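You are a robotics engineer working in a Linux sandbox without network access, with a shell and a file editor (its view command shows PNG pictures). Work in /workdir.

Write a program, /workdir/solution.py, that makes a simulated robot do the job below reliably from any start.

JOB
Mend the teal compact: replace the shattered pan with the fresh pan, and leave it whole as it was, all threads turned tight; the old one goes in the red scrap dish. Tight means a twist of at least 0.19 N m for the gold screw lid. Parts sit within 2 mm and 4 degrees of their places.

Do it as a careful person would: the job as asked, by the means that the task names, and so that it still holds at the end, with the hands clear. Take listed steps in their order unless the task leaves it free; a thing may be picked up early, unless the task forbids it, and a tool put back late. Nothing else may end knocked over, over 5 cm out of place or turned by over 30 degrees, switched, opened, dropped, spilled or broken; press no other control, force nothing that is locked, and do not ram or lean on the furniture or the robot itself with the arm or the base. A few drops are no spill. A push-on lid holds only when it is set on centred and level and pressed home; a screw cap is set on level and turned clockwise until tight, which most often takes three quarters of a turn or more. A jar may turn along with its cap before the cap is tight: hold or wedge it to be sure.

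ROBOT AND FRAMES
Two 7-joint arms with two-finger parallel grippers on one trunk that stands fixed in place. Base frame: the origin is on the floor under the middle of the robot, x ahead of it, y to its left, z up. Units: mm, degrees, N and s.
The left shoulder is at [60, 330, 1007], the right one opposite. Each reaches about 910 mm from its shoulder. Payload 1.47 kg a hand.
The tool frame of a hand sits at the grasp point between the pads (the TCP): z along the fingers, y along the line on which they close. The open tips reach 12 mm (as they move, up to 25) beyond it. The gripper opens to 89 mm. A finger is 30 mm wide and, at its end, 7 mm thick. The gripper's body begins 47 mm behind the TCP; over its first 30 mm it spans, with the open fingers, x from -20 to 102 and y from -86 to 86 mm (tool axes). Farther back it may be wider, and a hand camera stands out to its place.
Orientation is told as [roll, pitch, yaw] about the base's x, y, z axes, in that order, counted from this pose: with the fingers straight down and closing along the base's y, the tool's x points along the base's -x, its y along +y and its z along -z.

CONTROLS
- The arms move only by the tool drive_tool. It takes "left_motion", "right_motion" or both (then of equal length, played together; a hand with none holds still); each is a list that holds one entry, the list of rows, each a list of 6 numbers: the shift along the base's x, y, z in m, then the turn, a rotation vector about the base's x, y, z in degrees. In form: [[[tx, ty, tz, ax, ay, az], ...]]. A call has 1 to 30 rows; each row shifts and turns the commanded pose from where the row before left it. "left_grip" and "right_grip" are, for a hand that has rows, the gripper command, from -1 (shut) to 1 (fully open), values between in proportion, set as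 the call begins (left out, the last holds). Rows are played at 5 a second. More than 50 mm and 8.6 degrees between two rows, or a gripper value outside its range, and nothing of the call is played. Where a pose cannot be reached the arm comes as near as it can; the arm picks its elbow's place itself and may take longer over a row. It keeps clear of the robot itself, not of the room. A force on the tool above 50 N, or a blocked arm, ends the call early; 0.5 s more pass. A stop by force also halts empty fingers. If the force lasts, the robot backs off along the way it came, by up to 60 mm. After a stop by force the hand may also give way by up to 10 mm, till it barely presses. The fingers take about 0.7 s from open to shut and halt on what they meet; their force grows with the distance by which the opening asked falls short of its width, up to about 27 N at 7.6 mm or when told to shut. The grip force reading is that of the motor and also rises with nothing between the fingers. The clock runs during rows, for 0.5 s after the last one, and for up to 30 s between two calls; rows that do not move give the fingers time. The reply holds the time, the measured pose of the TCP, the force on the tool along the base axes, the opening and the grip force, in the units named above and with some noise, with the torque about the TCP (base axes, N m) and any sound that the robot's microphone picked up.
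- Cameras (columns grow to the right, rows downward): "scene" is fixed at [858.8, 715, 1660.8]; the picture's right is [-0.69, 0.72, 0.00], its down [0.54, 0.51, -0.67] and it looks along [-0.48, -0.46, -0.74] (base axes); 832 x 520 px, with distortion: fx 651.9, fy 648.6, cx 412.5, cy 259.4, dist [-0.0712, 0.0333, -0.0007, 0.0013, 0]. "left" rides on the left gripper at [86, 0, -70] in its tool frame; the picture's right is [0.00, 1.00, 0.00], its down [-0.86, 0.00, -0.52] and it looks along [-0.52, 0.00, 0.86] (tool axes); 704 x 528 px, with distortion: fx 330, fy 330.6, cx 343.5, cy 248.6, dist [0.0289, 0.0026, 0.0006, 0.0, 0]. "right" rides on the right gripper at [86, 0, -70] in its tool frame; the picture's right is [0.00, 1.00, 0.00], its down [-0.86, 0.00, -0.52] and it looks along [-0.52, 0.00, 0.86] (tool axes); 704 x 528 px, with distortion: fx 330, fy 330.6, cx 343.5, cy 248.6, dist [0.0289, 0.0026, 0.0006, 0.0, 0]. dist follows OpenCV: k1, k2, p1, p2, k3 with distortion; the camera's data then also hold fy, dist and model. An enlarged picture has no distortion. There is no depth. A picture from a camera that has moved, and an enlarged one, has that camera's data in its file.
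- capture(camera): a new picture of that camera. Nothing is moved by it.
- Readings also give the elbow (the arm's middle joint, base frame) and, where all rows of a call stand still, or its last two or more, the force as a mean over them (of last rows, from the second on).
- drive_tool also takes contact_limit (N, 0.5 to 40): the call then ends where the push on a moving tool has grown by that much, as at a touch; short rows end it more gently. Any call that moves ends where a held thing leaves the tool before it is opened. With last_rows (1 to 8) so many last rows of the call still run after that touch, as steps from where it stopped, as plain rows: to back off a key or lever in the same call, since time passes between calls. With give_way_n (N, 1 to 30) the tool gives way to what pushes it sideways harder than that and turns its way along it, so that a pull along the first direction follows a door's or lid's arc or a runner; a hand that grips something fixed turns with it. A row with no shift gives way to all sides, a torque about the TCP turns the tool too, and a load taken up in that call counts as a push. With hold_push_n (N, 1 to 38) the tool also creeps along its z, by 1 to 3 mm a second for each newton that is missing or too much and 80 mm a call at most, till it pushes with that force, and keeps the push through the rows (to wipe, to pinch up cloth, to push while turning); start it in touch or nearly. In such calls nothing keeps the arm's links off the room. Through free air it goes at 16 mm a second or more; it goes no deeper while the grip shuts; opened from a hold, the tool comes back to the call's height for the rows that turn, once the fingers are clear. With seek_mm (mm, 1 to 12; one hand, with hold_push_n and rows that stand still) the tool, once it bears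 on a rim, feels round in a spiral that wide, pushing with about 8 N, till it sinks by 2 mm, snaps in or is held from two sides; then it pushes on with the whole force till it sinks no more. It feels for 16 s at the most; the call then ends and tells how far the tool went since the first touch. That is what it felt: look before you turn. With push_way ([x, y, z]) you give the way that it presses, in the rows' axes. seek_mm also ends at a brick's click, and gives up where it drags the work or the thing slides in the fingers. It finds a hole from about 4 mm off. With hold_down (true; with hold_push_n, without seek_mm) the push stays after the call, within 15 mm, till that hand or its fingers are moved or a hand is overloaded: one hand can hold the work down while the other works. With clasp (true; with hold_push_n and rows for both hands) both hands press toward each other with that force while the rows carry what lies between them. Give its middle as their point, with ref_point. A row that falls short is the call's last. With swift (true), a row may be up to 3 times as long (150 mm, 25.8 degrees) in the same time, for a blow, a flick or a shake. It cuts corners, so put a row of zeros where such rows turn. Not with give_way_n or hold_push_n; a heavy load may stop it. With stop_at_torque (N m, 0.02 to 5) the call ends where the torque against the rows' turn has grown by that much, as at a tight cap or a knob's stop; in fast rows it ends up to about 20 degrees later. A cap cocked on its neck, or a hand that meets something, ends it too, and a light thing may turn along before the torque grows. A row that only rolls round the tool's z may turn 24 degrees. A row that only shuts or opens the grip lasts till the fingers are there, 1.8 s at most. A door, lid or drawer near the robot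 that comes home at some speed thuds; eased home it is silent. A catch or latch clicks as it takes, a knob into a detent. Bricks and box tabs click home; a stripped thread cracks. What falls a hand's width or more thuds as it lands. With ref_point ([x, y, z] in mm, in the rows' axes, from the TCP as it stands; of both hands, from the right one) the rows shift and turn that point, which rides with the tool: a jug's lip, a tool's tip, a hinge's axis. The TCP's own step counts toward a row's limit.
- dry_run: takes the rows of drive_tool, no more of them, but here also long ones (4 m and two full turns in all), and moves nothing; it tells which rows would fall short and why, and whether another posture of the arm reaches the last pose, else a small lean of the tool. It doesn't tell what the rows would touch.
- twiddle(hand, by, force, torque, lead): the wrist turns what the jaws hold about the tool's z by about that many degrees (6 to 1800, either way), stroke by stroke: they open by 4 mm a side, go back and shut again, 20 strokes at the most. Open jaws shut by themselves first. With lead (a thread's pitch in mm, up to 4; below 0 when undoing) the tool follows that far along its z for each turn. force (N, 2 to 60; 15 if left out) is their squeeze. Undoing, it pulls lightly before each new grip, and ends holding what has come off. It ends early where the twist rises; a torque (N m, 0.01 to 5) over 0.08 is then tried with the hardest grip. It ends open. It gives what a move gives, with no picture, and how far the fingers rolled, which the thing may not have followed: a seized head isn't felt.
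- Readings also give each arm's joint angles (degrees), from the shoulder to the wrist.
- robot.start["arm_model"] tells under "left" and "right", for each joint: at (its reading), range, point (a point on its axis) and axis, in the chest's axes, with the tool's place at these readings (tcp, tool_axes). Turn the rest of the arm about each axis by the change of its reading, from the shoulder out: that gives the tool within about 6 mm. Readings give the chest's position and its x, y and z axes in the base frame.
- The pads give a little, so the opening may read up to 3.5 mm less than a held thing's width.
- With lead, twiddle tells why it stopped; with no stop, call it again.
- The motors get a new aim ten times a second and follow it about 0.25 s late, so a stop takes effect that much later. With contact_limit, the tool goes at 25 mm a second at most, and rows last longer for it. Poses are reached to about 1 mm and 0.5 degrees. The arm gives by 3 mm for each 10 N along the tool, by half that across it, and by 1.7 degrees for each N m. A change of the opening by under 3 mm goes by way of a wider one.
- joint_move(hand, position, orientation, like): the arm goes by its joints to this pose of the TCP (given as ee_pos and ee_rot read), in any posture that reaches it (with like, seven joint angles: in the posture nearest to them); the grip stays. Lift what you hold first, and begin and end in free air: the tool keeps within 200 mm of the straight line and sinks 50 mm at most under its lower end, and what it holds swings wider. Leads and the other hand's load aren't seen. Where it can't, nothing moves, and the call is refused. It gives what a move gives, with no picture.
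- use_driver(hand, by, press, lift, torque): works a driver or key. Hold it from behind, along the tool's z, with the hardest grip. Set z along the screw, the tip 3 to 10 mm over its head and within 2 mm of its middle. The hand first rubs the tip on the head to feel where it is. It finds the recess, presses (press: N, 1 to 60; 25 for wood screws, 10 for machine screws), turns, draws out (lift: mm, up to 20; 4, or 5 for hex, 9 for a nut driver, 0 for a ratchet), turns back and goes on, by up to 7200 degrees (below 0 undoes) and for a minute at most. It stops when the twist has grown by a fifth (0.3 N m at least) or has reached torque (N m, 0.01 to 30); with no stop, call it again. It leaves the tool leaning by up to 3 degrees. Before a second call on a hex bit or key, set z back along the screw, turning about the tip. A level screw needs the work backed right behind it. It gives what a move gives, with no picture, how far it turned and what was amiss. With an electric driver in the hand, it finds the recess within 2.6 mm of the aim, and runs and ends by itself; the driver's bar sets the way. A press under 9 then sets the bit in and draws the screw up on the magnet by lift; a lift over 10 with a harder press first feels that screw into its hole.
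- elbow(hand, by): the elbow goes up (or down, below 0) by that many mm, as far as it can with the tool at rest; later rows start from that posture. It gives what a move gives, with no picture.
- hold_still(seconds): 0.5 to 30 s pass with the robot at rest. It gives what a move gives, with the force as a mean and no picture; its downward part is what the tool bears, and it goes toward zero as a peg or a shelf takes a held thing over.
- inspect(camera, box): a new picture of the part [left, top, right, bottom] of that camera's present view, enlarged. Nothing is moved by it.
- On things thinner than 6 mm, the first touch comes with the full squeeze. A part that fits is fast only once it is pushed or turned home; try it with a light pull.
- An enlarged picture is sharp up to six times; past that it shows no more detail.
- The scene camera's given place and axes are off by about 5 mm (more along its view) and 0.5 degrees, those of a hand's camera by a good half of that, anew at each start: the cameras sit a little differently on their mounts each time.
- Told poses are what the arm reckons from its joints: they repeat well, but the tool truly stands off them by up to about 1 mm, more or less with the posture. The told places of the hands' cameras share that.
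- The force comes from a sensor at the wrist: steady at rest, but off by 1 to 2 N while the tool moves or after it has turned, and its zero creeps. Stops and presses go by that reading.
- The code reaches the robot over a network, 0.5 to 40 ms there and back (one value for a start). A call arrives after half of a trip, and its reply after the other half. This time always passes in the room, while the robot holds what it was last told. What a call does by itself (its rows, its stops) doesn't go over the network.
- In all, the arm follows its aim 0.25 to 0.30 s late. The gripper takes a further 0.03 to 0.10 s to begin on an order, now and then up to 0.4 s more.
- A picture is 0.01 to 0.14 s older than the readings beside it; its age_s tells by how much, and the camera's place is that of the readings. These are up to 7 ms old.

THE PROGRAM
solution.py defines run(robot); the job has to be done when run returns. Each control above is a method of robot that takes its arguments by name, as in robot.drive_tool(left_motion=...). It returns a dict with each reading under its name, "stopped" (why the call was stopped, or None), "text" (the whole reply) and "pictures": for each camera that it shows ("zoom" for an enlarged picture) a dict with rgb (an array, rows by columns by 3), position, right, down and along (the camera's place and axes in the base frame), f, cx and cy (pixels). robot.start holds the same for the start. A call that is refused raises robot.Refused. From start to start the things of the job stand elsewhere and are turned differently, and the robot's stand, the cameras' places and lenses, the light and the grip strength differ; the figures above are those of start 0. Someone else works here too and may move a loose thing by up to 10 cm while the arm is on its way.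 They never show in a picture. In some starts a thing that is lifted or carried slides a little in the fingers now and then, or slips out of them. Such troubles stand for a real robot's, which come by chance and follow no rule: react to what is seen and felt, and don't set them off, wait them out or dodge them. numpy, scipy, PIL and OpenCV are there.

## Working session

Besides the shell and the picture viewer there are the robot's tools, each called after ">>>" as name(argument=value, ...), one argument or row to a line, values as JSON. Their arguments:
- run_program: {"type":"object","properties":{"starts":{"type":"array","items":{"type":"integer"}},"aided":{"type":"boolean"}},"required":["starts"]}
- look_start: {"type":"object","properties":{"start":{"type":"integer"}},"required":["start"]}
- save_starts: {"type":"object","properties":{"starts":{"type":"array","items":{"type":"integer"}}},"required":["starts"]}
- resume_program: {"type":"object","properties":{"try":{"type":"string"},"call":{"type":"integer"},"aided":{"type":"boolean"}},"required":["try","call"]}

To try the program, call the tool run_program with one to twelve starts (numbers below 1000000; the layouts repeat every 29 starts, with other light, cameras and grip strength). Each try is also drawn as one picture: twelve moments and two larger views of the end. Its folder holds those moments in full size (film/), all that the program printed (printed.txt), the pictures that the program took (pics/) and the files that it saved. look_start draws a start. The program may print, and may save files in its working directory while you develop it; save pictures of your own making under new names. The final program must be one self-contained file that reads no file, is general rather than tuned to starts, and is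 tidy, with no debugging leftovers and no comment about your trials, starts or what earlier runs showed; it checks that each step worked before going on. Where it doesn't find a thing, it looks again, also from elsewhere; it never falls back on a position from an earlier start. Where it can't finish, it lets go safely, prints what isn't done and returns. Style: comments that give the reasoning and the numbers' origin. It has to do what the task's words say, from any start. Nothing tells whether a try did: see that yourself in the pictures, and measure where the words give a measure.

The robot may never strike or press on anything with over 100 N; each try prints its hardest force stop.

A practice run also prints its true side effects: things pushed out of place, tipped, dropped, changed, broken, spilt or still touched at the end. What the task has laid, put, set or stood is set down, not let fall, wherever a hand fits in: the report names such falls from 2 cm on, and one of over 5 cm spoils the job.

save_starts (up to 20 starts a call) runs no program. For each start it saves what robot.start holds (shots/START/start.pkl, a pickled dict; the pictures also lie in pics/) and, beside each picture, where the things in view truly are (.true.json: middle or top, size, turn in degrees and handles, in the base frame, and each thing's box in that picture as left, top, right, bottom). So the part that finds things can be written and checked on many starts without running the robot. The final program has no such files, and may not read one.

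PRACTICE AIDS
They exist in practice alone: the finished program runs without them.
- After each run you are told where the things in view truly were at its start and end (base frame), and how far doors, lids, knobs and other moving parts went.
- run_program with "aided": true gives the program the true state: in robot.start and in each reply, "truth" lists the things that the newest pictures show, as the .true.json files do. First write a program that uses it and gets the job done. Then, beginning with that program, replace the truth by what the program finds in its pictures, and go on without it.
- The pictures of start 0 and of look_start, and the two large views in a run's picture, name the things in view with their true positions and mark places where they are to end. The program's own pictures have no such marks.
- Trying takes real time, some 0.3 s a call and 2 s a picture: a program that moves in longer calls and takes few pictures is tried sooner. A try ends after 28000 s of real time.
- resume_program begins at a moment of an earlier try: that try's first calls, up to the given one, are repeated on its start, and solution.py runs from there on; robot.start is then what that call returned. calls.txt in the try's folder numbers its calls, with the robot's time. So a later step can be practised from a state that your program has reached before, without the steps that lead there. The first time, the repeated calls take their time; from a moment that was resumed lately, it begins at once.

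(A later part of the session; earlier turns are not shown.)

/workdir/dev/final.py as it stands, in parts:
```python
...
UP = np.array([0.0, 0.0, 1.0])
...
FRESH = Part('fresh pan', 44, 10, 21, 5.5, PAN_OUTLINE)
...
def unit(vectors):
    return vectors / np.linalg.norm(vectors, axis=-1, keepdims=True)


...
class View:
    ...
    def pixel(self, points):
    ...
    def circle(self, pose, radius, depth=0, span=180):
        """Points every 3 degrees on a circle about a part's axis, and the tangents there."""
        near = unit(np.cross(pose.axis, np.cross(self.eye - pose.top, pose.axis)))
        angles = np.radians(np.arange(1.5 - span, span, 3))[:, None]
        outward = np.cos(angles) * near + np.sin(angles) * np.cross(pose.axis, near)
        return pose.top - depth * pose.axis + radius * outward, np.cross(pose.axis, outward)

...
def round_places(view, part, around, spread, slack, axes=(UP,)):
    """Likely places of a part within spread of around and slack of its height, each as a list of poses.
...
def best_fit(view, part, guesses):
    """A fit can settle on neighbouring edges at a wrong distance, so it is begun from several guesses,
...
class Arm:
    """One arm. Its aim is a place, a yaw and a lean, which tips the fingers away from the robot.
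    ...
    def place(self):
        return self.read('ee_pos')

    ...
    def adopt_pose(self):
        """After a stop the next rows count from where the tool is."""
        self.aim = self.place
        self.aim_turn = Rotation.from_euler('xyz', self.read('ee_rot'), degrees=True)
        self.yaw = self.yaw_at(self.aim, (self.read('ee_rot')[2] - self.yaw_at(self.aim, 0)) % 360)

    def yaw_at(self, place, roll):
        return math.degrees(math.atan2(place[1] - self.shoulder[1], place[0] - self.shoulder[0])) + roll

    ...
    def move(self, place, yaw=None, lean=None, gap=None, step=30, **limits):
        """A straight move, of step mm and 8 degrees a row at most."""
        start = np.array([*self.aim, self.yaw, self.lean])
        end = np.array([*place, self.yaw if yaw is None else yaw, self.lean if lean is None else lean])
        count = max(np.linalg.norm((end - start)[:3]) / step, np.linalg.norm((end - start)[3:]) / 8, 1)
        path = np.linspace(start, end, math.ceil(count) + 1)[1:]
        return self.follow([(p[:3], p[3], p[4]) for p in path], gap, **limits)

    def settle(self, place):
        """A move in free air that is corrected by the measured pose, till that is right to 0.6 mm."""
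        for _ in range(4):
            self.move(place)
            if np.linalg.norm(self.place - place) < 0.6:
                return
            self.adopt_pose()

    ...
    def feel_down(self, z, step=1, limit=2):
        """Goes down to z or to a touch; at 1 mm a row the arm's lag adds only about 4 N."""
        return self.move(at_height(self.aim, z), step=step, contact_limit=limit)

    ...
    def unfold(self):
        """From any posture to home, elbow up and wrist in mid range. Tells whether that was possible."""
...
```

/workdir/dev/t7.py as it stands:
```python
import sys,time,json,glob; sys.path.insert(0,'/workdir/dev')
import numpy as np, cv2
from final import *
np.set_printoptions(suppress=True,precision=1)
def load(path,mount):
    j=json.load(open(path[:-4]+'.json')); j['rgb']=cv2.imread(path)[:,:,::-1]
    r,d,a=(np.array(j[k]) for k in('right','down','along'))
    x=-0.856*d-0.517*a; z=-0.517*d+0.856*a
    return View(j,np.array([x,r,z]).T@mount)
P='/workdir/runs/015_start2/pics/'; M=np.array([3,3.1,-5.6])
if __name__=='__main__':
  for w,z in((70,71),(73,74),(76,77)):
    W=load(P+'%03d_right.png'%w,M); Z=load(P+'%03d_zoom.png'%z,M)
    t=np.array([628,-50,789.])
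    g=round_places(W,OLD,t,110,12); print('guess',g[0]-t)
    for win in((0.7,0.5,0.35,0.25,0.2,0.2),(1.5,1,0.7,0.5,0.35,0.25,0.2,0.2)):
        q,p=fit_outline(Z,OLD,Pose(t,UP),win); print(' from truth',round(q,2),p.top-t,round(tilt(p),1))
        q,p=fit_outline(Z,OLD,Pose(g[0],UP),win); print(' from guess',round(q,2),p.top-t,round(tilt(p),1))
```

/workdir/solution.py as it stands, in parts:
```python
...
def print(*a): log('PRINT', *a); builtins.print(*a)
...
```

```bash
cd /workdir && cut -c1-210 runs/016_start2/log.txt | head -150
```

```text
1 l survey/find_bench/unfold 3.5 [460.5, 330.1, 1037.0] [0.2, 0.0, -180.0] F [-1.7, -5.7, 4.9] T 0.01 gap 89.0  
2 r survey/find_bench/unfold 7.0 [459.8, -330.4, 1036.3] [0.2, 0.1, 179.9] F [0.1, -0.2, 0.1] T -0.01 gap 89.0  
3 r survey/search/overlook 12.0 [547.1, -179.0, 977.3] [-0.2, 11.5, 179.9] F [-0.1, 0.0, 0.1] T -0.02 gap 89.0  
  LOOK r gold lid [626.9 -46.6 787.2] tilt 0.4 err [-1.1  3.4 -5.8] q [0.83] mount [0. 0. 0.]
6 r survey/calibrate/hover 17.3 [626.8, -45.5, 829.4] [-0.4, 0.0, -63.1] F [0.1, 0.1, 0.2] T -0.01 gap 89.0  
  LOOK r gold lid [626.7 -54.3 787.3] tilt 0.3 err [-1.3 -4.3 -5.7] q [0.77] mount [0. 0. 0.]
9 r survey/calibrate/hover 20.9 [626.6, -46.3, 829.1] [-0.4, -0.1, -153.4] F [-0.2, -0.2, 0.0] T 0.0 gap 89.0  
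  LOOK r gold lid [624.1 -49.  787.3] tilt 0.3 err [-3.9  1.  -5.7] q [0.83] mount [0. 0. 0.]
12 r survey/calibrate/hover 24.5 [627.1, -46.0, 829.4] [-0.2, -0.3, 116.4] F [0.1, -0.2, 0.1] T 0.0 gap 89.0  
  LOOK r gold lid [628.8 -46.3 786.8] tilt 0.4 err [ 0.8  3.7 -6.2] q [0.84] mount [0. 0. 0.]
15 r survey/feel_height/set_gap 26.2 [626.7, -46.0, 828.8] [-0.2, -0.3, 116.6] F [0.4, -0.4, 0.1] T -0.01 gap 43.2  
16 r survey/feel_height/settle 27.0 [628.0, -49.5, 826.8] [-0.2, -0.3, 116.6] F [0.2, -0.4, 0.3] T 0.0 gap 43.2  
17 r survey/feel_height/settle 27.8 [627.5, -50.3, 826.6] [0.0, 0.4, 116.6] F [0.3, 0.1, 0.0] T -0.01 gap 43.2  
18 r survey/feel_height/feel_down 31.0 [627.4, -50.3, 816.5] [0.0, 0.4, 116.6] F [0.0, 0.2, 0.6] T 0.01 gap 43.2  stopped in row 14 (right hand): the force on the tool changed by as much as was asked; the comma
19 r survey/feel_height/rise 31.8 [626.5, -51.1, 839.7] [0.1, -0.3, 116.6] F [-0.6, -0.1, -0.4] T 0.01 gap 43.2  
20 r search_spots/search/overlook 34.3 [556.8, -50.6, 982.6] [0.0, 12.0, -180.0] F [-0.3, -0.1, 0.1] T 0.01 gap 89.0  
22 r search_part/search/overlook 35.1 [558.0, -50.7, 997.3] [0.0, 11.9, 180.0] F [-0.1, -0.2, -0.1] T 0.01 gap 89.0  
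  LOOK r fresh pan [628.6  66.  786.1] tilt 0.9 err [0.6 1.  1.1] q [0.91, 0.91] mount [ 3.   2.7 -5.6]
26 r unscrew/locate/hover 39.7 [629.1, -50.2, 835.4] [0.0, -0.2, 96.3] F [0.0, 0.3, 0.7] T 0.01 gap 70.7  
  LOOK r gold lid [628.1 -50.  792.8] tilt 0.4 err [ 0.1 -0.  -0.2] q [0.81] mount [ 3.   2.7 -5.6]
29 r unscrew/close_in/settle 41.2 [628.6, -50.3, 835.0] [0.0, -0.2, 96.4] F [-0.4, 0.0, 0.0] T 0.0 gap 70.7  
30 r unscrew/close_in/feel_down 44.0 [628.6, -50.7, 803.9] [0.1, -0.1, 96.4] F [-0.1, -0.2, -0.1] T 0.0 gap 70.7  
31 r close_in/grip/set_gap 45.5 [628.4, -50.7, 804.2] [0.1, -0.2, 96.5] F [0.3, -0.3, -0.2] T 0.0 gap 56.3  
32 r take_lid/unscrew/rise 46.2 [628.5, -50.7, 804.2] [0.1, -0.2, 96.5] F [-0.6, -0.6, 2.0] T 0.0 gap 56.3  
33 r take_lid/unscrew/turn 51.0 [627.8, -49.7, 805.7] [0.2, -0.2, -43.6] F [-2.3, 0.4, 2.4] T -0.04 gap 56.0 ['screw [628.0, -50.0, 787.0] y128.0 t0'] 
34 r regrip/release/set_gap 52.0 [628.8, -50.1, 804.8] [-0.3, -0.3, -43.5] F [0.2, 0.2, 0.0] T 0.0 gap 70.4  
35 r take_lid/unscrew/regrip 52.7 [628.6, -50.0, 805.8] [-0.3, -0.3, -43.6] F [0.4, 0.2, -0.1] T 0.0 gap 70.4  
36 r unscrew/regrip/turn 55.5 [628.7, -49.7, 805.5] [0.1, -0.2, 96.1] F [0.0, 0.3, 0.0] T -0.01 gap 70.4  
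37 r unscrew/regrip/settle 56.3 [628.5, -50.1, 805.3] [0.1, -0.1, 96.3] F [0.3, 0.2, 0.1] T 0.0 gap 70.4  
38 r unscrew/regrip/settle 57.0 [628.6, -50.1, 805.4] [0.1, -0.1, 96.4] F [-0.1, 0.1, 0.1] T 0.0 gap 70.4  
39 r unscrew/regrip/settle 57.8 [627.4, -50.0, 804.6] [-0.3, 0.2, 96.4] F [0.3, 0.2, -0.1] T 0.0 gap 70.4  
40 r unscrew/regrip/settle 58.6 [628.6, -50.0, 804.2] [0.1, -0.1, 96.4] F [0.3, 0.4, 0.0] T 0.01 gap 70.4  
41 r regrip/grip/set_gap 60.1 [628.4, -50.1, 804.1] [0.2, -0.1, 96.4] F [0.4, 0.1, 0.1] T 0.0 gap 56.3  
42 r take_lid/unscrew/rise 60.9 [628.4, -50.1, 804.1] [0.2, -0.1, 96.4] F [-0.9, -0.2, 2.1] T 0.0 gap 56.3  
43 r take_lid/unscrew/turn 65.2 [628.1, -49.9, 804.8] [0.2, 0.0, -43.5] F [-1.1, 1.1, 0.1] T 0.0 gap 56.3 ['screw [628.0, -50.0, 788.0] y-12.0 t0'] 
44 r unscrew/lift/rise 66.4 [628.9, -50.1, 819.2] [0.2, -0.1, -43.7] F [-0.1, 0.0, -0.5] T 0.0 gap 56.3 ['screw [629.0, -51.0, 803.0] y-12.0 t0'] 
46 inspect ['screw [629.0, -50.0, 803.0] y-12.0 t0']
47 r lay_aside/stop_short_of/carry 67.9 [588.5, -131.6, 818.4] [0.0, -0.1, -43.7] F [-0.5, 0.0, -0.4] T -0.01 gap 56.3 ['screw [589.0, -132.0, 802.0] y-12.0 t0'] 
48 capture ['screw [588.0, -132.0, 802.0] y-12.0 t0']
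49 r lay_aside/set_down/carry 69.1 [545.6, -90.9, 818.8] [-0.2, -0.2, -43.7] F [-0.3, -0.1, -0.1] T 0.0 gap 56.3 ['screw [546.0, -92.0, 802.0] y-12.0 t0'] 
51 inspect ['screw [546.0, -91.0, 802.0] y-12.0 t0']
  LOOK r gold lid [546.  -91.6 809.3] tilt 0.6 err [-0.  -0.6  0.3] q [0.84] mount [ 3.   2.7 -5.6]
52 r lay_aside/set_down/settle 70.4 [545.0, -89.2, 818.4] [-0.2, -0.1, -43.7] F [0.3, -0.3, -0.1] T 0.0 gap 56.3 ['screw [545.0, -90.0, 802.0] y-12.0 t0'] 
53 r lay_aside/set_down/settle 71.2 [546.0, -90.1, 818.6] [0.4, 0.0, -43.7] F [-0.3, 0.2, -0.3] T 0.0 gap 56.3 ['screw [546.0, -90.0, 802.0] y-12.0 t0'] 
54 r lay_aside/set_down/settle 72.0 [544.7, -88.8, 818.8] [-0.2, -0.1, -43.7] F [-0.2, 0.0, -0.8] T -0.01 gap 56.3 ['screw [545.0, -90.0, 802.0] y-12.0 t0'] 
55 r lay_aside/set_down/settle 72.7 [545.8, -89.6, 818.3] [-0.2, -0.1, -43.7] F [-0.2, 0.0, -0.5] T 0.0 gap 56.3 ['screw [546.0, -90.0, 802.0] y-12.0 t0'] 
56 r lay_aside/set_down/feel_down 74.9 [545.8, -90.0, 796.3] [-0.1, -0.1, -43.7] F [0.1, -0.1, -0.4] T 0.0 gap 56.3 ['screw [546.0, -91.0, 780.0] y-12.0 t0'] 
57 r lay_aside/set_down/feel_down 76.8 [546.0, -89.6, 791.5] [-0.1, -0.1, -43.7] F [-0.3, -0.1, 0.3] T 0.0 gap 56.3 ['screw [546.0, -90.0, 775.0] y-12.0 t0'] stopped in row 7 (right hand): the force on the tool
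58 r let_go/release/set_gap 77.8 [546.0, -89.6, 791.5] [-0.1, -0.1, -43.7] F [-0.2, -0.1, 0.2] T 0.0 gap 70.4  
59 r lay_aside/let_go/rise 78.6 [545.4, -89.6, 816.0] [0.2, 0.1, -43.7] F [-0.1, -0.2, 0.2] T 0.02 gap 70.4  
60 r locate/hover/rise 79.3 [545.7, -89.8, 823.9] [0.3, 0.0, -43.7] F [-0.2, 0.1, 0.1] T 0.0 gap 70.4  
61 r locate/hover 80.1 [545.4, -89.7, 823.5] [0.2, 0.1, -43.7] F [-0.2, 0.3, -0.1] T 0.0 gap 70.4  
  LOOK r gold lid [546.4 -90.1 781.8] tilt 0.3 err [ 0.4 -0.1 -0.2] q [0.84] mount [ 3.   2.7 -5.6]
64 r search_dish/search/overlook 85.1 [547.6, -180.5, 990.9] [0.2, 12.3, 179.7] F [0.3, -0.1, -0.2] T -0.01 gap 89.0  
66 r pick_up/locate/hover 87.7 [628.4, -49.3, 831.4] [0.1, 0.3, 101.1] F [0.0, 0.1, -0.1] T 0.0 gap 57.9  
  LOOK r shattered pan [628.1 -50.3 789.4] tilt 0.3 err [ 0.1 -0.3  0.4] q [0.79] mount [ 3.   2.7 -5.6]
69 r pick_up/close_in/settle 89.1 [628.4, -49.8, 831.1] [0.0, 0.3, 101.3] F [-0.1, -0.1, 0.2] T 0.0 gap 57.9  
70 r pick_up/close_in/feel_down 91.3 [629.2, -50.2, 807.6] [0.1, 0.3, 101.3] F [-0.2, 0.1, -0.2] T 0.0 gap 57.9  
71 r close_in/grip/set_gap 93.0 [629.1, -50.2, 807.7] [0.1, 0.3, 101.3] F [-0.1, 0.3, 0.0] T 0.0 gap 43.2 ['shatt [629.0, -50.0, 784.0] y-88.0 t0'] 
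72 r pick_up/lift/rise 94.2 [629.2, -49.6, 822.2] [0.0, 0.3, 101.3] F [0.0, -0.3, -0.3] T 0.0 gap 43.2 ['shatt [629.0, -49.0, 798.0] y-88.0 t0'] 
73 r scrap_old_pan/stop_short_of/carry 95.4 [606.0, -114.6, 822.6] [0.1, 0.2, 101.3] F [-0.1, 0.3, 0.1] T 0.0 gap 43.2 ['shatt [606.0, -114.0, 799.0] y-88.0 t0'] 
75 r scrap_old_pan/set_down/carry 96.6 [618.5, -173.1, 822.5] [0.1, 0.3, 101.3] F [-0.3, 0.6, -0.5] T 0.0 gap 43.2 ['shatt [618.0, -173.0, 799.0] y-88.0 t0'] 
  LOOK r shattered pan [ 618.4 -173.2  803.8] tilt 0.6 err [ 0.4 -0.2 -0.2] q [0.74] mount [ 3.   2.7 -5.6]
78 r scrap_old_pan/set_down/settle 97.9 [617.1, -174.0, 822.2] [0.1, 0.3, 101.3] F [-0.3, 0.3, -0.4] T 0.0 gap 43.2 ['shatt [617.0, -174.0, 798.0] y-88.0 t0'] 
79 r scrap_old_pan/set_down/feel_down 99.6 [618.2, -174.1, 805.5] [0.1, 0.3, 101.3] F [-0.1, -0.3, -0.1] T 0.0 gap 43.2 ['shatt [618.0, -174.0, 782.0] y-88.0 t0'] 
80 r scrap_old_pan/set_down/feel_down 101.6 [618.2, -174.2, 800.8] [0.1, 0.3, 101.3] F [0.3, 0.0, 0.1] T 0.0 gap 43.2 ['shatt [618.0, -174.0, 777.0] y-88.0 t0'] stopped in row 7 (right hand): the force on the t
81 r let_go/release/set_gap 103.0 [618.2, -174.1, 800.8] [0.1, 0.3, 101.3] F [0.3, 0.1, 0.1] T 0.0 gap 57.6  
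82 r scrap_old_pan/let_go/rise 103.9 [617.6, -174.2, 826.3] [-0.2, -0.1, 101.3] F [-0.2, -0.1, -0.1] T -0.01 gap 57.6  
83 r locate/hover 104.7 [616.9, -173.3, 823.9] [-0.1, 0.0, 101.3] F [0.0, -0.2, 0.2] T 0.0 gap 57.6  
  LOOK r shattered pan [ 618.  -173.6  782.5] tilt 0.4 err [-0.   0.4  0.5] q [0.82] mount [ 3.   2.7 -5.6]
86 r search_dish/search/overlook 108.1 [546.3, -173.8, 990.2] [-0.1, 12.0, 180.0] F [-0.2, 0.1, -0.1] T -0.01 gap 88.3  
88 r pick_up/locate/hover 111.1 [617.8, -173.7, 824.5] [0.3, -0.1, 90.4] F [-0.2, 0.3, 0.2] T 0.01 gap 58.2 ['shatt [596.0, -195.0, 777.0] y-88.0 t0'] 
  LOOK r shattered pan [ 596.4 -195.3  782.1] tilt 0.4 err [ 0.4 -0.3  0.1] q [0.84] mount [ 3.   2.7 -5.6]
91 r pick_up/locate/hover 115.8 [594.8, -196.0, 823.9] [-0.2, 0.0, -135.8] F [0.3, 0.3, -0.4] T 0.0 gap 58.2  
  LOOK r shattered pan [ 596.9 -194.5  782.8] tilt 0.3 err [0.9 0.5 0.8] q [0.82] mount [ 3.   2.7 -5.6]
94 r pick_up/close_in/settle 117.3 [595.6, -195.5, 823.7] [-0.2, 0.0, -136.0] F [-0.1, 0.1, 0.1] T 0.0 gap 58.2  
95 r pick_up/close_in/settle 118.1 [597.7, -194.3, 823.9] [0.2, 0.1, -136.0] F [0.1, 0.1, 0.2] T 0.0 gap 58.2  
96 r pick_up/close_in/settle 118.8 [595.9, -194.6, 825.0] [0.2, 0.1, -136.0] F [0.0, -0.1, -0.1] T 0.0 gap 58.2  
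97 r pick_up/close_in/settle 119.6 [597.5, -195.1, 823.8] [-0.3, -0.1, -136.0] F [0.0, -0.1, 0.1] T 0.0 gap 58.2  
98 r pick_up/close_in/feel_down 121.9 [597.6, -194.2, 805.3] [0.1, 0.0, -136.0] F [-0.1, 0.1, 0.9] T 0.02 gap 58.2  stopped in row 8 (right hand): the force on the tool changed by as much as was asked; the comm
PRINT While trying to put the shattered pan in the red dish: a finger met something beside the shattered pan.
99 r locate/hover/rise 122.6 [597.0, -195.0, 824.2] [0.1, -0.1, -136.0] F [-0.2, -0.1, 0.0] T 0.01 gap 58.2  
100 r locate/hover 123.4 [597.1, -194.6, 824.3] [0.1, -0.1, -136.0] F [0.3, 0.1, -0.1] T 0.0 gap 58.2  
  LOOK r shattered pan [ 596.8 -194.6  782.9] tilt 0.3 err [0.8 0.4 0.9] q [0.82] mount [ 3.   2.7 -5.6]
103 r pick_up/locate/hover 127.8 [628.7, 65.6, 827.9] [0.0, -0.4, 109.8] F [-0.1, -0.4, 0.0] T 0.01 gap 58.2  
  LOOK r fresh pan [628.2  65.1 785.3] tilt 0.4 err [0.2 0.1 0.3] q [0.88] mount [ 3.   2.7 -5.6]
106 r pick_up/close_in/settle 129.4 [627.6, 65.2, 827.3] [0.0, -0.5, 110.0] F [0.1, -0.2, -0.4] T 0.01 gap 58.2  
107 r pick_up/close_in/settle 130.2 [628.5, 64.6, 827.9] [0.1, 0.2, 110.0] F [0.2, -0.1, -0.1] T 0.01 gap 58.2  
108 r pick_up/close_in/feel_down 132.5 [628.9, 64.9, 804.1] [0.1, 0.2, 110.0] F [0.1, 0.1, 0.0] T 0.0 gap 58.2  
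109 r close_in/grip/set_gap 134.4 [628.9, 64.8, 804.2] [0.1, 0.2, 110.0] F [0.0, 0.0, -0.1] T 0.0 gap 44.2 ['fresh [629.0, 65.0, 781.0] y-90.0 t2'] 
110 r pick_up/lift/rise 135.8 [628.7, 64.6, 823.1] [0.1, 0.2, 110.0] F [0.2, 0.1, -0.3] T 0.0 gap 44.2 ['fresh [629.0, 65.0, 799.0] y-90.0 t2'] 
111 r sight_compact/stop_short_of/carry 137.0 [606.7, 6.0, 822.5] [0.1, 0.2, 110.1] F [-0.1, 0.2, -0.3] T 0.01 gap 44.2 ['fresh [607.0, 6.0, 799.0] y-90.0 t2'] 
113 inspect ['fresh [607.0, 6.0, 800.0] y-90.0 t2']
  LOOK r empty compact [629.  -50.  782.6] tilt 0.5 err [1.  0.  0.6] q [0.78] mount [ 3.   2.7 -5.6]
114 r seat_fresh_pan/set_down/carry 138.7 [629.7, -49.8, 823.3] [0.0, 0.2, 110.1] F [-0.1, 0.0, 0.0] T 0.0 gap 44.2 ['fresh [630.0, -49.0, 800.0] y-90.0 t2'] 
115 capture ['fresh [630.0, -50.0, 800.0] y-90.0 t2']
  LOOK r fresh pan [629.7 -50.2 805. ] tilt 2.8 err [-0.3 -0.2 -0. ] q [0.8] mount [ 3.   2.7 -5.6]
117 r seat_fresh_pan/set_down/settle 139.9 [629.2, -49.8, 822.9] [0.1, 0.2, 110.0] F [0.0, 0.2, -0.2] T 0.0 gap 44.2 ['fresh [629.0, -50.0, 800.0] y-90.0 t2'] 
118 r seat_fresh_pan/set_down/settle 140.7 [627.7, -50.3, 823.2] [0.1, 0.2, 110.0] F [0.1, 0.1, -0.3] T 0.0 gap 44.2 ['fresh [628.0, -50.0, 800.0] y-90.0 t2'] 
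119 r seat_fresh_pan/set_down/settle 141.4 [629.0, -49.2, 823.0] [-0.4, -0.1, 110.0] F [0.2, 0.3, -0.2] T 0.0 gap 44.2 ['fresh [629.0, -49.0, 799.0] y-90.0 t3'] 
120 r seat_fresh_pan/set_down/settle 142.2 [629.0, -49.9, 822.3] [0.1, 0.2, 110.0] F [0.1, -0.1, -0.3] T 0.0 gap 44.2 ['fresh [629.0, -50.0, 799.0] y-90.0 t2'] 
121 r seat_fresh_pan/set_down/feel_down 143.6 [628.6, -49.8, 813.0] [0.3, -0.2, 110.0] F [-0.1, 0.0, -0.1] T 0.01 gap 44.2 ['fresh [628.0, -49.0, 790.0] y-90.0 t2'] 
122 r seat_fresh_pan/set_down/feel_down 145.6 [628.7, -49.8, 808.0] [0.4, -0.2, 110.0] F [-0.3, 0.0, 0.3] T 0.0 gap 44.2 ['fresh [629.0, -49.0, 785.0] y-90.0 t2'] stopped in row 7 (right hand): the force on the
123 r let_go/release/set_gap 146.8 [628.7, -49.8, 808.0] [0.4, -0.2, 110.0] F [-0.1, 0.0, 0.1] T 0.0 gap 57.6 ['fresh [628.0, -50.0, 784.0] y-90.0 t0'] 
124 r seat_fresh_pan/let_go/rise 148.3 [628.8, -50.0, 832.7] [-0.4, -0.1, 110.0] F [-0.2, 0.1, 0.0] T 0.0 gap 57.6  
125 r locate/hover 149.1 [628.6, -50.0, 830.2] [-0.3, -0.1, 110.0] F [0.3, 0.1, 0.3] T -0.01 gap 57.6  
  LOOK r fresh pan [628.5 -49.7 789.8] tilt 0.3 err [0.5 0.3 0.8] q [0.87] mount [ 3.   2.7 -5.6]
128 r pick_up/locate/hover 152.0 [546.0, -89.5, 823.4] [-0.6, -0.1, 160.9] F [0.2, 0.0, 0.2] T -0.01 gap 70.7  
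  LOOK r gold lid [546.4 -90.  781.5] tilt 0.3 err [ 0.4  0.  -0.5] q [0.82] mount [ 3.   2.7 -5.6]
131 r pick_up/close_in/settle 154.3 [546.0, -89.5, 823.2] [-0.5, -0.1, 160.8] F [0.1, -0.2, 0.0] T 0.0 gap 70.7  
132 r pick_up/close_in/settle 155.1 [546.0, -91.0, 824.4] [0.1, 0.2, 161.4] F [0.0, -0.1, 0.0] T -0.01 gap 70.7  
133 r pick_up/close_in/settle 155.9 [546.8, -90.4, 823.2] [0.0, -0.3, 161.3] F [0.0, -0.1, -0.1] T -0.01 gap 70.7  
134 r pick_up/close_in/settle 156.7 [547.1, -89.9, 824.5] [0.1, 0.2, 161.3] F [0.2, -0.2, 0.1] T -0.01 gap 70.7  
135 r pick_up/close_in/feel_down 159.4 [547.1, -90.0, 792.7] [0.1, 0.2, 161.3] F [-0.1, 0.3, 0.1] T 0.01 gap 70.7  
136 r close_in/grip/set_gap 160.9 [546.4, -89.5, 792.9] [0.0, -0.1, 161.1] F [0.1, -0.1, 0.0] T 0.0 gap 56.3 ['screw [545.0, -89.0, 775.0] y-12.0 t0'] 
137 r pick_up/lift/rise 162.5 [546.2, -89.7, 819.1] [0.0, -0.1, 161.1] F [0.0, -0.1, 0.2] T 0.0 gap 56.3 ['screw [545.0, -90.0, 801.0] y-12.0 t0'] 
138 r sight_compact/stop_short_of/carry 163.7 [571.8, -30.6, 819.1] [0.0, -0.1, 161.1] F [0.0, -0.1, -0.4] T 0.0 gap 56.3 ['screw [571.0, -31.0, 801.0] y-12.0 t0'] 
140 inspect ['screw [570.0, -31.0, 801.0] y-12.0 t0']
  LOOK r fresh pan [628.3 -49.9 789.5] tilt 0.6 err [0.3 0.1 0.5] q [0.83] mount [ 3.   2.7 -5.6]
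141 r close_compact/set_down/carry 168.9 [628.3, -49.7, 819.4] [0.0, 0.1, -34.0] F [0.1, -0.1, -0.2] T 0.0 gap 56.3 ['screw [629.0, -51.0, 801.0] y153.0 t0'] 
  LOOK r gold lid [629.5 -51.  808.4] tilt 0.3 err [0.5 0.  0.4] q [0.78] mount [ 3.   2.7 -5.6]
144 r close_compact/set_down/settle 170.3 [627.0, -49.3, 819.1] [0.0, 0.1, -34.1] F [0.2, -0.2, -0.3] T 0.0 gap 56.3 ['screw [628.0, -50.0, 801.0] y153.0 t0'] 
145 r close_compact/set_down/settle 171.0 [627.8, -48.5, 819.2] [0.0, 0.1, -34.1] F [-0.1, 0.0, -0.1] T 0.0 gap 56.3 ['screw [629.0, -50.0, 801.0] y153.0 t0'] 
146 r close_compact/set_down/settle 171.8 [627.0, -48.0, 819.0] [0.0, 0.1, -34.1] F [-0.1, 0.0, 0.0] T 0.01 gap 56.3 ['screw [628.0, -49.0, 801.0] y153.0 t0'] 
147 r close_compact/set_down/settle 172.6 [626.8, -49.0, 819.3] [0.0, -0.5, -34.1] F [0.1, 0.2, -0.1] T 0.0 gap 56.3 ['screw [628.0, -50.0, 801.0] y153.0 t0'] 
148 r close_compact/set_down/feel_down 173.8 [626.9, -49.3, 810.7] [0.0, -0.4, -34.1] F [-0.2, 0.3, -0.2] T 0.0 gap 56.3 ['screw [628.0, -50.0, 793.0] y153.0 t0'] 
149 r close_compact/set_down/feel_down 175.7 [627.1, -49.4, 806.4] [-0.1, -0.4, -34.1] F [0.5, 0.2, 0.3] T 0.01 gap 56.3 ['fresh [628.0, -51.0, 784.0] y-90.0 t0', 'screw [628.0, -50.0, 789.0] y153.0 t0'] stoppe
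150 r close_compact/screw_down/rise 176.4 [627.3, -49.4, 806.4] [-0.1, -0.1, -34.2] F [0.0, -0.1, 1.9] T -0.02 gap 56.3 ['screw [628.0, -50.0, 788.0] y153.0 t0'] 
151 r close_compact/screw_down/turn 186.2 [628.6, -50.7, 805.3] [0.0, 0.1, 116.0] F [0.0, 0.0, -0.7] T 0.02 gap 56.3 ['fresh [628.0, -50.0, 784.0] y-91.0 t0', 'screw [628.0, -50.0, 787.0] y-57.0 t0'] 
152 r regrip/release/set_gap 187.2 [628.6, -50.7, 805.3] [0.0, 0.1, 116.0] F [0.3, 0.2, -0.2] T 0.0 gap 70.4  
153 r close_compact/screw_down/regrip 187.9 [628.3, -49.2, 806.0] [0.0, 0.1, 116.0] F [-0.4, 0.0, 0.0] T 0.0 gap 70.4  
154 r screw_down/regrip/turn 190.8 [627.6, -49.7, 805.8] [0.1, 0.0, -33.7] F [0.3, 0.0, 0.1] T 0.0 gap 70.4  
155 r screw_down/regrip/settle 191.6 [627.9, -49.9, 806.2] [0.1, -0.1, -33.9] F [-0.2, 0.0, -0.3] T 0.0 gap 70.4  
156 r screw_down/regrip/settle 192.3 [628.1, -49.6, 803.7] [0.1, -0.1, -33.9] F [0.2, -0.2, -0.2] T 0.0 gap 70.4  
157 r screw_down/regrip/settle 193.1 [628.7, -49.8, 805.3] [-0.4, 0.4, -33.9] F [-0.3, -0.1, -0.2] T 0.01 gap 70.4  
158 r screw_down/regrip/settle 193.8 [628.4, -49.8, 804.4] [0.1, -0.1, -33.9] F [-0.1, 0.1, -0.1] T 0.01 gap 70.4  
159 r regrip/grip/set_gap 195.4 [628.3, -49.8, 804.5] [0.2, -0.1, -33.9] F [-0.1, 0.1, -0.4] T 0.0 gap 57.0  
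160 r close_compact/screw_down/rise 196.1 [628.4, -49.8, 804.4] [0.2, -0.1, -33.9] F [-0.5, -0.7, 1.7] T 0.01 gap 57.0  
161 r close_compact/screw_down/turn 202.7 [627.8, -50.1, 803.5] [0.0, -0.2, -165.5] F [-1.0, 0.7, -0.1] T -0.16 gap 57.0 ['fresh [628.0, -51.0, 784.0] y-89.0 t0', 'screw [628.0, -50.0, 786.0] y172.0 t0', 'shatt
162 r close_compact/screw_down/rise 203.5 [627.8, -50.0, 803.5] [0.0, -0.2, -165.4] F [-1.2, -0.2, 1.8] T -0.19 gap 57.0  
163 r close_compact/screw_down/turn 204.2 [628.1, -49.7, 803.4] [0.1, -0.1, -166.8] F [0.4, 0.4, 2.0] T 0.05 gap 57.0 ['fresh [628.0, -50.0, 784.0] y-91.0 t0', 'screw [629.0, -50.0, 786.0] y170.0 t0', 'teal [62
164 r close_compact/screw_down/turn 205.0 [627.9, -49.8, 803.4] [0.1, -0.1, -168.6] F [-0.3, 0.0, 3.0] T 0.16 gap 57.0  
165 r close_compact/screw_down/turn 205.8 [627.8, -49.9, 803.4] [0.1, -0.1, -170.6] F [-0.2, -0.4, 3.0] T 0.17 gap 57.0 ['screw [628.0, -50.0, 786.0] y166.0 t0', 'teal [628.0, -50.0, 775.0] y-91.0 t0'] 
166 r close_compact/screw_down/turn 206.5 [627.8, -50.0, 803.4] [0.1, -0.1, -172.5] F [0.5, -0.2, 2.8] T 0.24 gap 57.0 ['fresh [628.0, -51.0, 784.0] y-91.0 t0'] 
167 r close_compact/screw_down/turn 207.4 [627.8, -50.0, 803.3] [0.1, -0.1, -174.8] F [0.1, 0.0, 3.0] T 0.27 gap 57.0  
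168 r close_compact/screw_down/turn 208.2 [627.8, -50.0, 803.3] [0.1, -0.1, -176.5] F [-0.1, 0.3, 3.1] T 0.3 gap 57.0  
169 r let_go/release/set_gap 209.1 [627.8, -49.8, 802.4] [0.1, -0.1, -177.0] F [0.1, 0.1, 0.1] T 0.0 gap 70.7  
170 r close_compact/let_go/rise 210.1 [627.9, -49.7, 827.6] [0.0, -0.1, -177.0] F [0.1, 0.1, 0.0] T -0.01 gap 70.7  
171 r locate/hover/rise 211.6 [627.6, -49.6, 837.5] [0.1, -0.1, -177.0] F [0.1, -0.1, 0.2] T 0.0 gap 70.7  
172 r locate/hover 213.2 [628.7, -50.1, 837.5] [0.1, -0.1, -177.0] F [0.0, -0.1, 0.3] T 0.0 gap 70.7  
```

```bash
cd /workdir && cat > dev/x_acc.py <<'EOF'

def run(robot):
    rng = np.random.default_rng(1)
    arm = Arm(robot, 'right'); other = Arm(robot, 'left'); other.unfold(); arm.unfold()
    res = {k: [] for k in 'ABCD'}
    def rel(shift, step=30, **kw):
        arm.move(arm.aim + shift, step=step, **kw)
    for i in range(16):
        goal = np.array([rng.uniform(560, 680), rng.uniform(-120, 40), 850.])
        yaw = arm.yaw_at(goal, rng.uniform(70, 300))
        side = 60 * unit(np.array([*rng.normal(size=2), 0]))
        off = np.array([*rng.normal(size=2) * 0.7, 0])
        for k in 'ABCD':
            arm.adopt_pose()
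            arm.move(goal + side + 15 * UP, yaw)
            arm.move(goal + off + 15 * UP)
            if k == 'A':
                arm.settle(goal + 15 * UP)
                arm.feel_down(goal[2] + 5, step=3, limit=3)
            elif k == 'B':      # two stages by the measured pose
                rel(goal + 9 * UP - arm.place, 3, contact_limit=3)
                rel(goal + 4 * UP - arm.place, 3, contact_limit=3)
            elif k == 'C':      # one stage by the measured pose
                rel(goal + 5 * UP - arm.place, 3, contact_limit=3)
            elif k == 'D':      # tracked aim
                arm.move(goal + 5 * UP, step=3, contact_limit=3)
            mid = arm.place - goal
            rel([0, 0, goal[2] - arm.place[2]], 1, contact_limit=2)
            res[k].append([*mid[:2], *(arm.place - goal), *(arm.place - arm.aim)])
    for k, r in res.items():
        r = np.array(r); m = np.hypot(r[:, 0], r[:, 1]); e = np.hypot(r[:, 2], r[:, 3])
        print(k, 'mid', m.mean().round(2), m.max().round(2), 'end', e.mean().round(2), e.max().round(2), 'z', r[:, 4].round(1).tolist())
EOF
cat dev/final.py dev/x_acc.py > solution.py
```

```text
(no output)
```

>>> run_program(
  starts=[2],
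  aided=true,
)

```text
start 2: the program ran to its end; ended at 421 s after 318 calls; force stops 0; side effects: none; picture: runs/021_start2/film.png
truly, at the start (base frame, mm): fresh pan middle [628.0, 65.0, 780.0], turned -90.0 degrees; gold screw lid middle [628.0, -50.0, 786.0], turned -90.0 degrees; shattered pan middle [628.0, -50.0, 784.0], turned -90.0 degrees; scrap dish top [616.0, -175.0, 772.0], turned -90.0 degrees; red scrap dish middle [616.0, -175.0, 776.0], turned -90.0 degrees; small work board middle [588.0, -50.0, 767.0], turned -90.0 degrees; teal compact middle [628.0, -50.0, 775.0], turned -90.0 degrees
truly, at the end (base frame, mm): fresh pan middle [628.0, 65.0, 780.0], turned -90.0 degrees; gold screw lid middle [628.0, -50.0, 786.0], turned -90.0 degrees; shattered pan middle [628.0, -50.0, 784.0], turned -90.0 degrees; scrap dish top [616.0, -175.0, 772.0], turned -90.0 degrees; teal compact middle [628.0, -50.0, 775.0], turned -90.0 degrees; small work board middle [588.0, -50.0, 767.0], turned -90.0 degrees; red scrap dish middle [616.0, -175.0, 776.0], turned -90.0 degrees; peach highlighter pan middle [792.0, -96.0, 771.0], turned -87.0 degrees; copper highlighter pan middle [823.0, -94.0, 771.0], turned -87.0 degrees; lipstick cap middle [835.0, 35.0, 775.0], turned 86.0 degrees; highlighter palette middle [838.0, -94.0, 770.0], turned -87.0 degrees; ribbed hand towel middle [848.0, -50.0, 763.0], its own corners [[705.0, 123.0, 763.0], [715.0, -226.0, 763.0], [974.0, -238.0, 763.0], [970.0, 133.0, 763.0]], 100% lying open; sticky note middle [816.0, -166.0, 773.0], its own corners [[778.0, -131.0, 774.0], [781.0, -204.0, 772.0], [854.0, -201.0, 772.0], [851.0, -127.0, 774.0]], 100% lying open; silicone applicator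 brush middle [842.0, 69.0, 769.0], turned 0.0 degrees; bronze highlighter pan middle [853.0, -92.0, 771.0], turned -87.0 degrees; makeup spatula middle [835.0, 85.0, 767.0], turned -1.0 degrees
truly, parts that move: palette lid turns from 0 (shut) to 180 (open) degrees: 180 at the start, 180 to 180 on the way, 180 at the end
A mid 0.55 0.97 end 0.51 0.78 z [-0.2, 0.3, 0.7, -0.5, -0.3, 0.1, 0.5, 0.2, 0.2, 0.4, -0.4, -0.2, 0.2, -0.3, 0.2, 0.6]
B mid 0.44 1.02 end 0.47 1.02 z [0.2, 0.3, -0.2, -0.3, -0.3, -0.8, -0.3, -0.1, -0.2, -0.5, 0.2, 0.4, 0.3, -0.6, -0.3, 0.1]
C mid 0.56 0.94 end 0.59 0.9 z [-0.1, -0.4, -0.5, -0.1, -0.1, -0.5, -0.6, -0.2, -0.1, 0.4, 0.2, -0.1, -0.3, -0.2, 0.0, -0.2]
D mid 0.5 1.14 end 0.56 1.15 z [0.7, 0.0, -0.2, -1.0, -0.1, -0.2, 0.1, -0.9, 0.3, -0.8, -0.2, -0.1, -0.4, -0.9, -0.1, 0.1]
```

```bash
cd /workdir/dev && ls /tmp/cal.pkl /tmp/ihc.pkl; OMP_NUM_THREADS=1 python3 t9.py
```

```text
/tmp/cal.pkl
/tmp/ihc.pkl
016_start0/ q 0.63 err tool [-0.5  0.4  0.1] along 0.4 across 0.3 tilt 0.9 hold [ 0.8 -0.4 18. ]
016_start1/ q 0.76 err tool [-0.5 -0.9 -0. ] along 0.3 across 0.3 tilt 1.1 hold [-0.   0.5 18.9]
016_start10 q 0.63 err tool [ 0.1  1.3 -0.2] along -0.1 across 0.1 tilt 2.0 hold [ 0.6  0.1 17.9]
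016_start10 q 0.74 err tool [ 0.  -0.   0.1] along 0.1 across -0.1 tilt 0.5 hold [ 0.   0.2 17.7]
016_start11 q 0.60 err tool [1.  0.3 0.9] along -0.1 across -1.3 tilt 1.3 hold [ 0.4 -0.2 18.3]
016_start2/ q 0.80 err tool [ 1.  -0.4 -0.6] along -1.1 across -0.3 tilt 2.8 hold [-0.6  0.5 18.9]
016_start9/ q 0.58 err tool [ 0.4  1.  -0.5] along -0.7 across 0.1 tilt 2.3 hold [-0.5 -0.3 18. ]
017_start12 q 0.66 err tool [ 0.4  0.3 -0.5] along -0.6 across 0.1 tilt 1.9 hold [-0.4 -0.3 17.2]
017_start4/ q 0.82 err tool [ 0.3 -0.9  0.4] along 0.1 across -0.5 tilt 0.7 hold [-0.1  0.4 18. ]
017_start5/ q 0.59 err tool [-0.  -0.8 -0. ] along -0.0 across 0.0 tilt 1.0 hold [ 0.2  0.4 18.9]
017_start6/ q 0.72 err tool [ 0.   0.2 -0.4] along -0.3 across 0.2 tilt 1.9 hold [ 0.2 -0.6 17.8]
017_start8/ q 0.81 err tool [-0.1 -0.5 -0.5] along -0.3 across 0.4 tilt 0.9 hold [ 0.2 -0.2 18.2]
020_start13 q 0.83 err tool [-0.   0.7  0.3] along 0.2 across -0.2 tilt 0.6 hold [ 0.2 -0.6 18.8]
020_start14 q 0.76 err tool [-0.3 -0.1  0. ] along 0.2 across 0.2 tilt 0.6 hold [ 0.2  0.  18. ]
020_start15 q 0.65 err tool [ 0.3  0.1 -0. ] along -0.2 across -0.2 tilt 2.0 hold [ 0.5 -0.  18.4]
020_start16 q 0.57 err tool [-0.6 -0.3 -0.1] along 0.4 across 0.5 tilt 1.6 hold [ 0.6 -0.7 17.8]
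020_start17 q 0.50 err tool [-0.4 -1.2 -0.5] along -0.1 across 0.7 tilt 1.2 hold [-0.3  0.2 18.4]
020_start18 q 0.75 err tool [0.1 0.2 0. ] along -0.1 across -0.1 tilt 1.2 hold [-0.8 -0.3 18.5]
```

```bash
cd /workdir/dev && cat > t11.py <<'EOF'
import pickle
from t7 import *
ims=[]
for f,mount,pos,R,hold in pickle.load(open('/tmp/ihc.pkl','rb')):
    if not any(k in f for k in('020_start17','020_start16','016_start9','017_start5')): continue
    Z=load(f,mount); t=pos+R.apply(hold)
    q,p=best_fit(Z,FRESH,round_places(Z,FRESH,t,10,12)[0])
    im=cv2.imread(f)
    for e,c in zip(FRESH.outline,((0,0,255),(0,255,0),(255,0,0))):
        for u in Z.pixel(Z.circle(p,*e[:3])[0])[::2]: im[int(round(u[1])),int(round(u[0]))]=c
    c=Z.pixel(p.top).astype(int); im=cv2.copyMakeBorder(im,200,200,200,200,0)[c[1]+200-130:c[1]+200+170,c[0]+200-170:c[0]+200+170]
    ims.append(cv2.resize(im,None,fx=2,fy=2,interpolation=cv2.INTER_NEAREST)); print(f,q)
cv2.imwrite('/tmp/m.png',np.vstack([np.hstack(ims[:2]),np.hstack(ims[2:4])]))
EOF
OMP_NUM_THREADS=1 python3 t11.py
```

```text
/workdir/runs/016_start9/pics/140_zoom.png 0.5783807121917498
/workdir/runs/017_start5/pics/154_zoom.png 0.5907283648558191
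/workdir/runs/020_start16/pics/154_zoom.png 0.5748309253208439
/workdir/runs/020_start17/pics/218_zoom.png 0.5049441090646143
```

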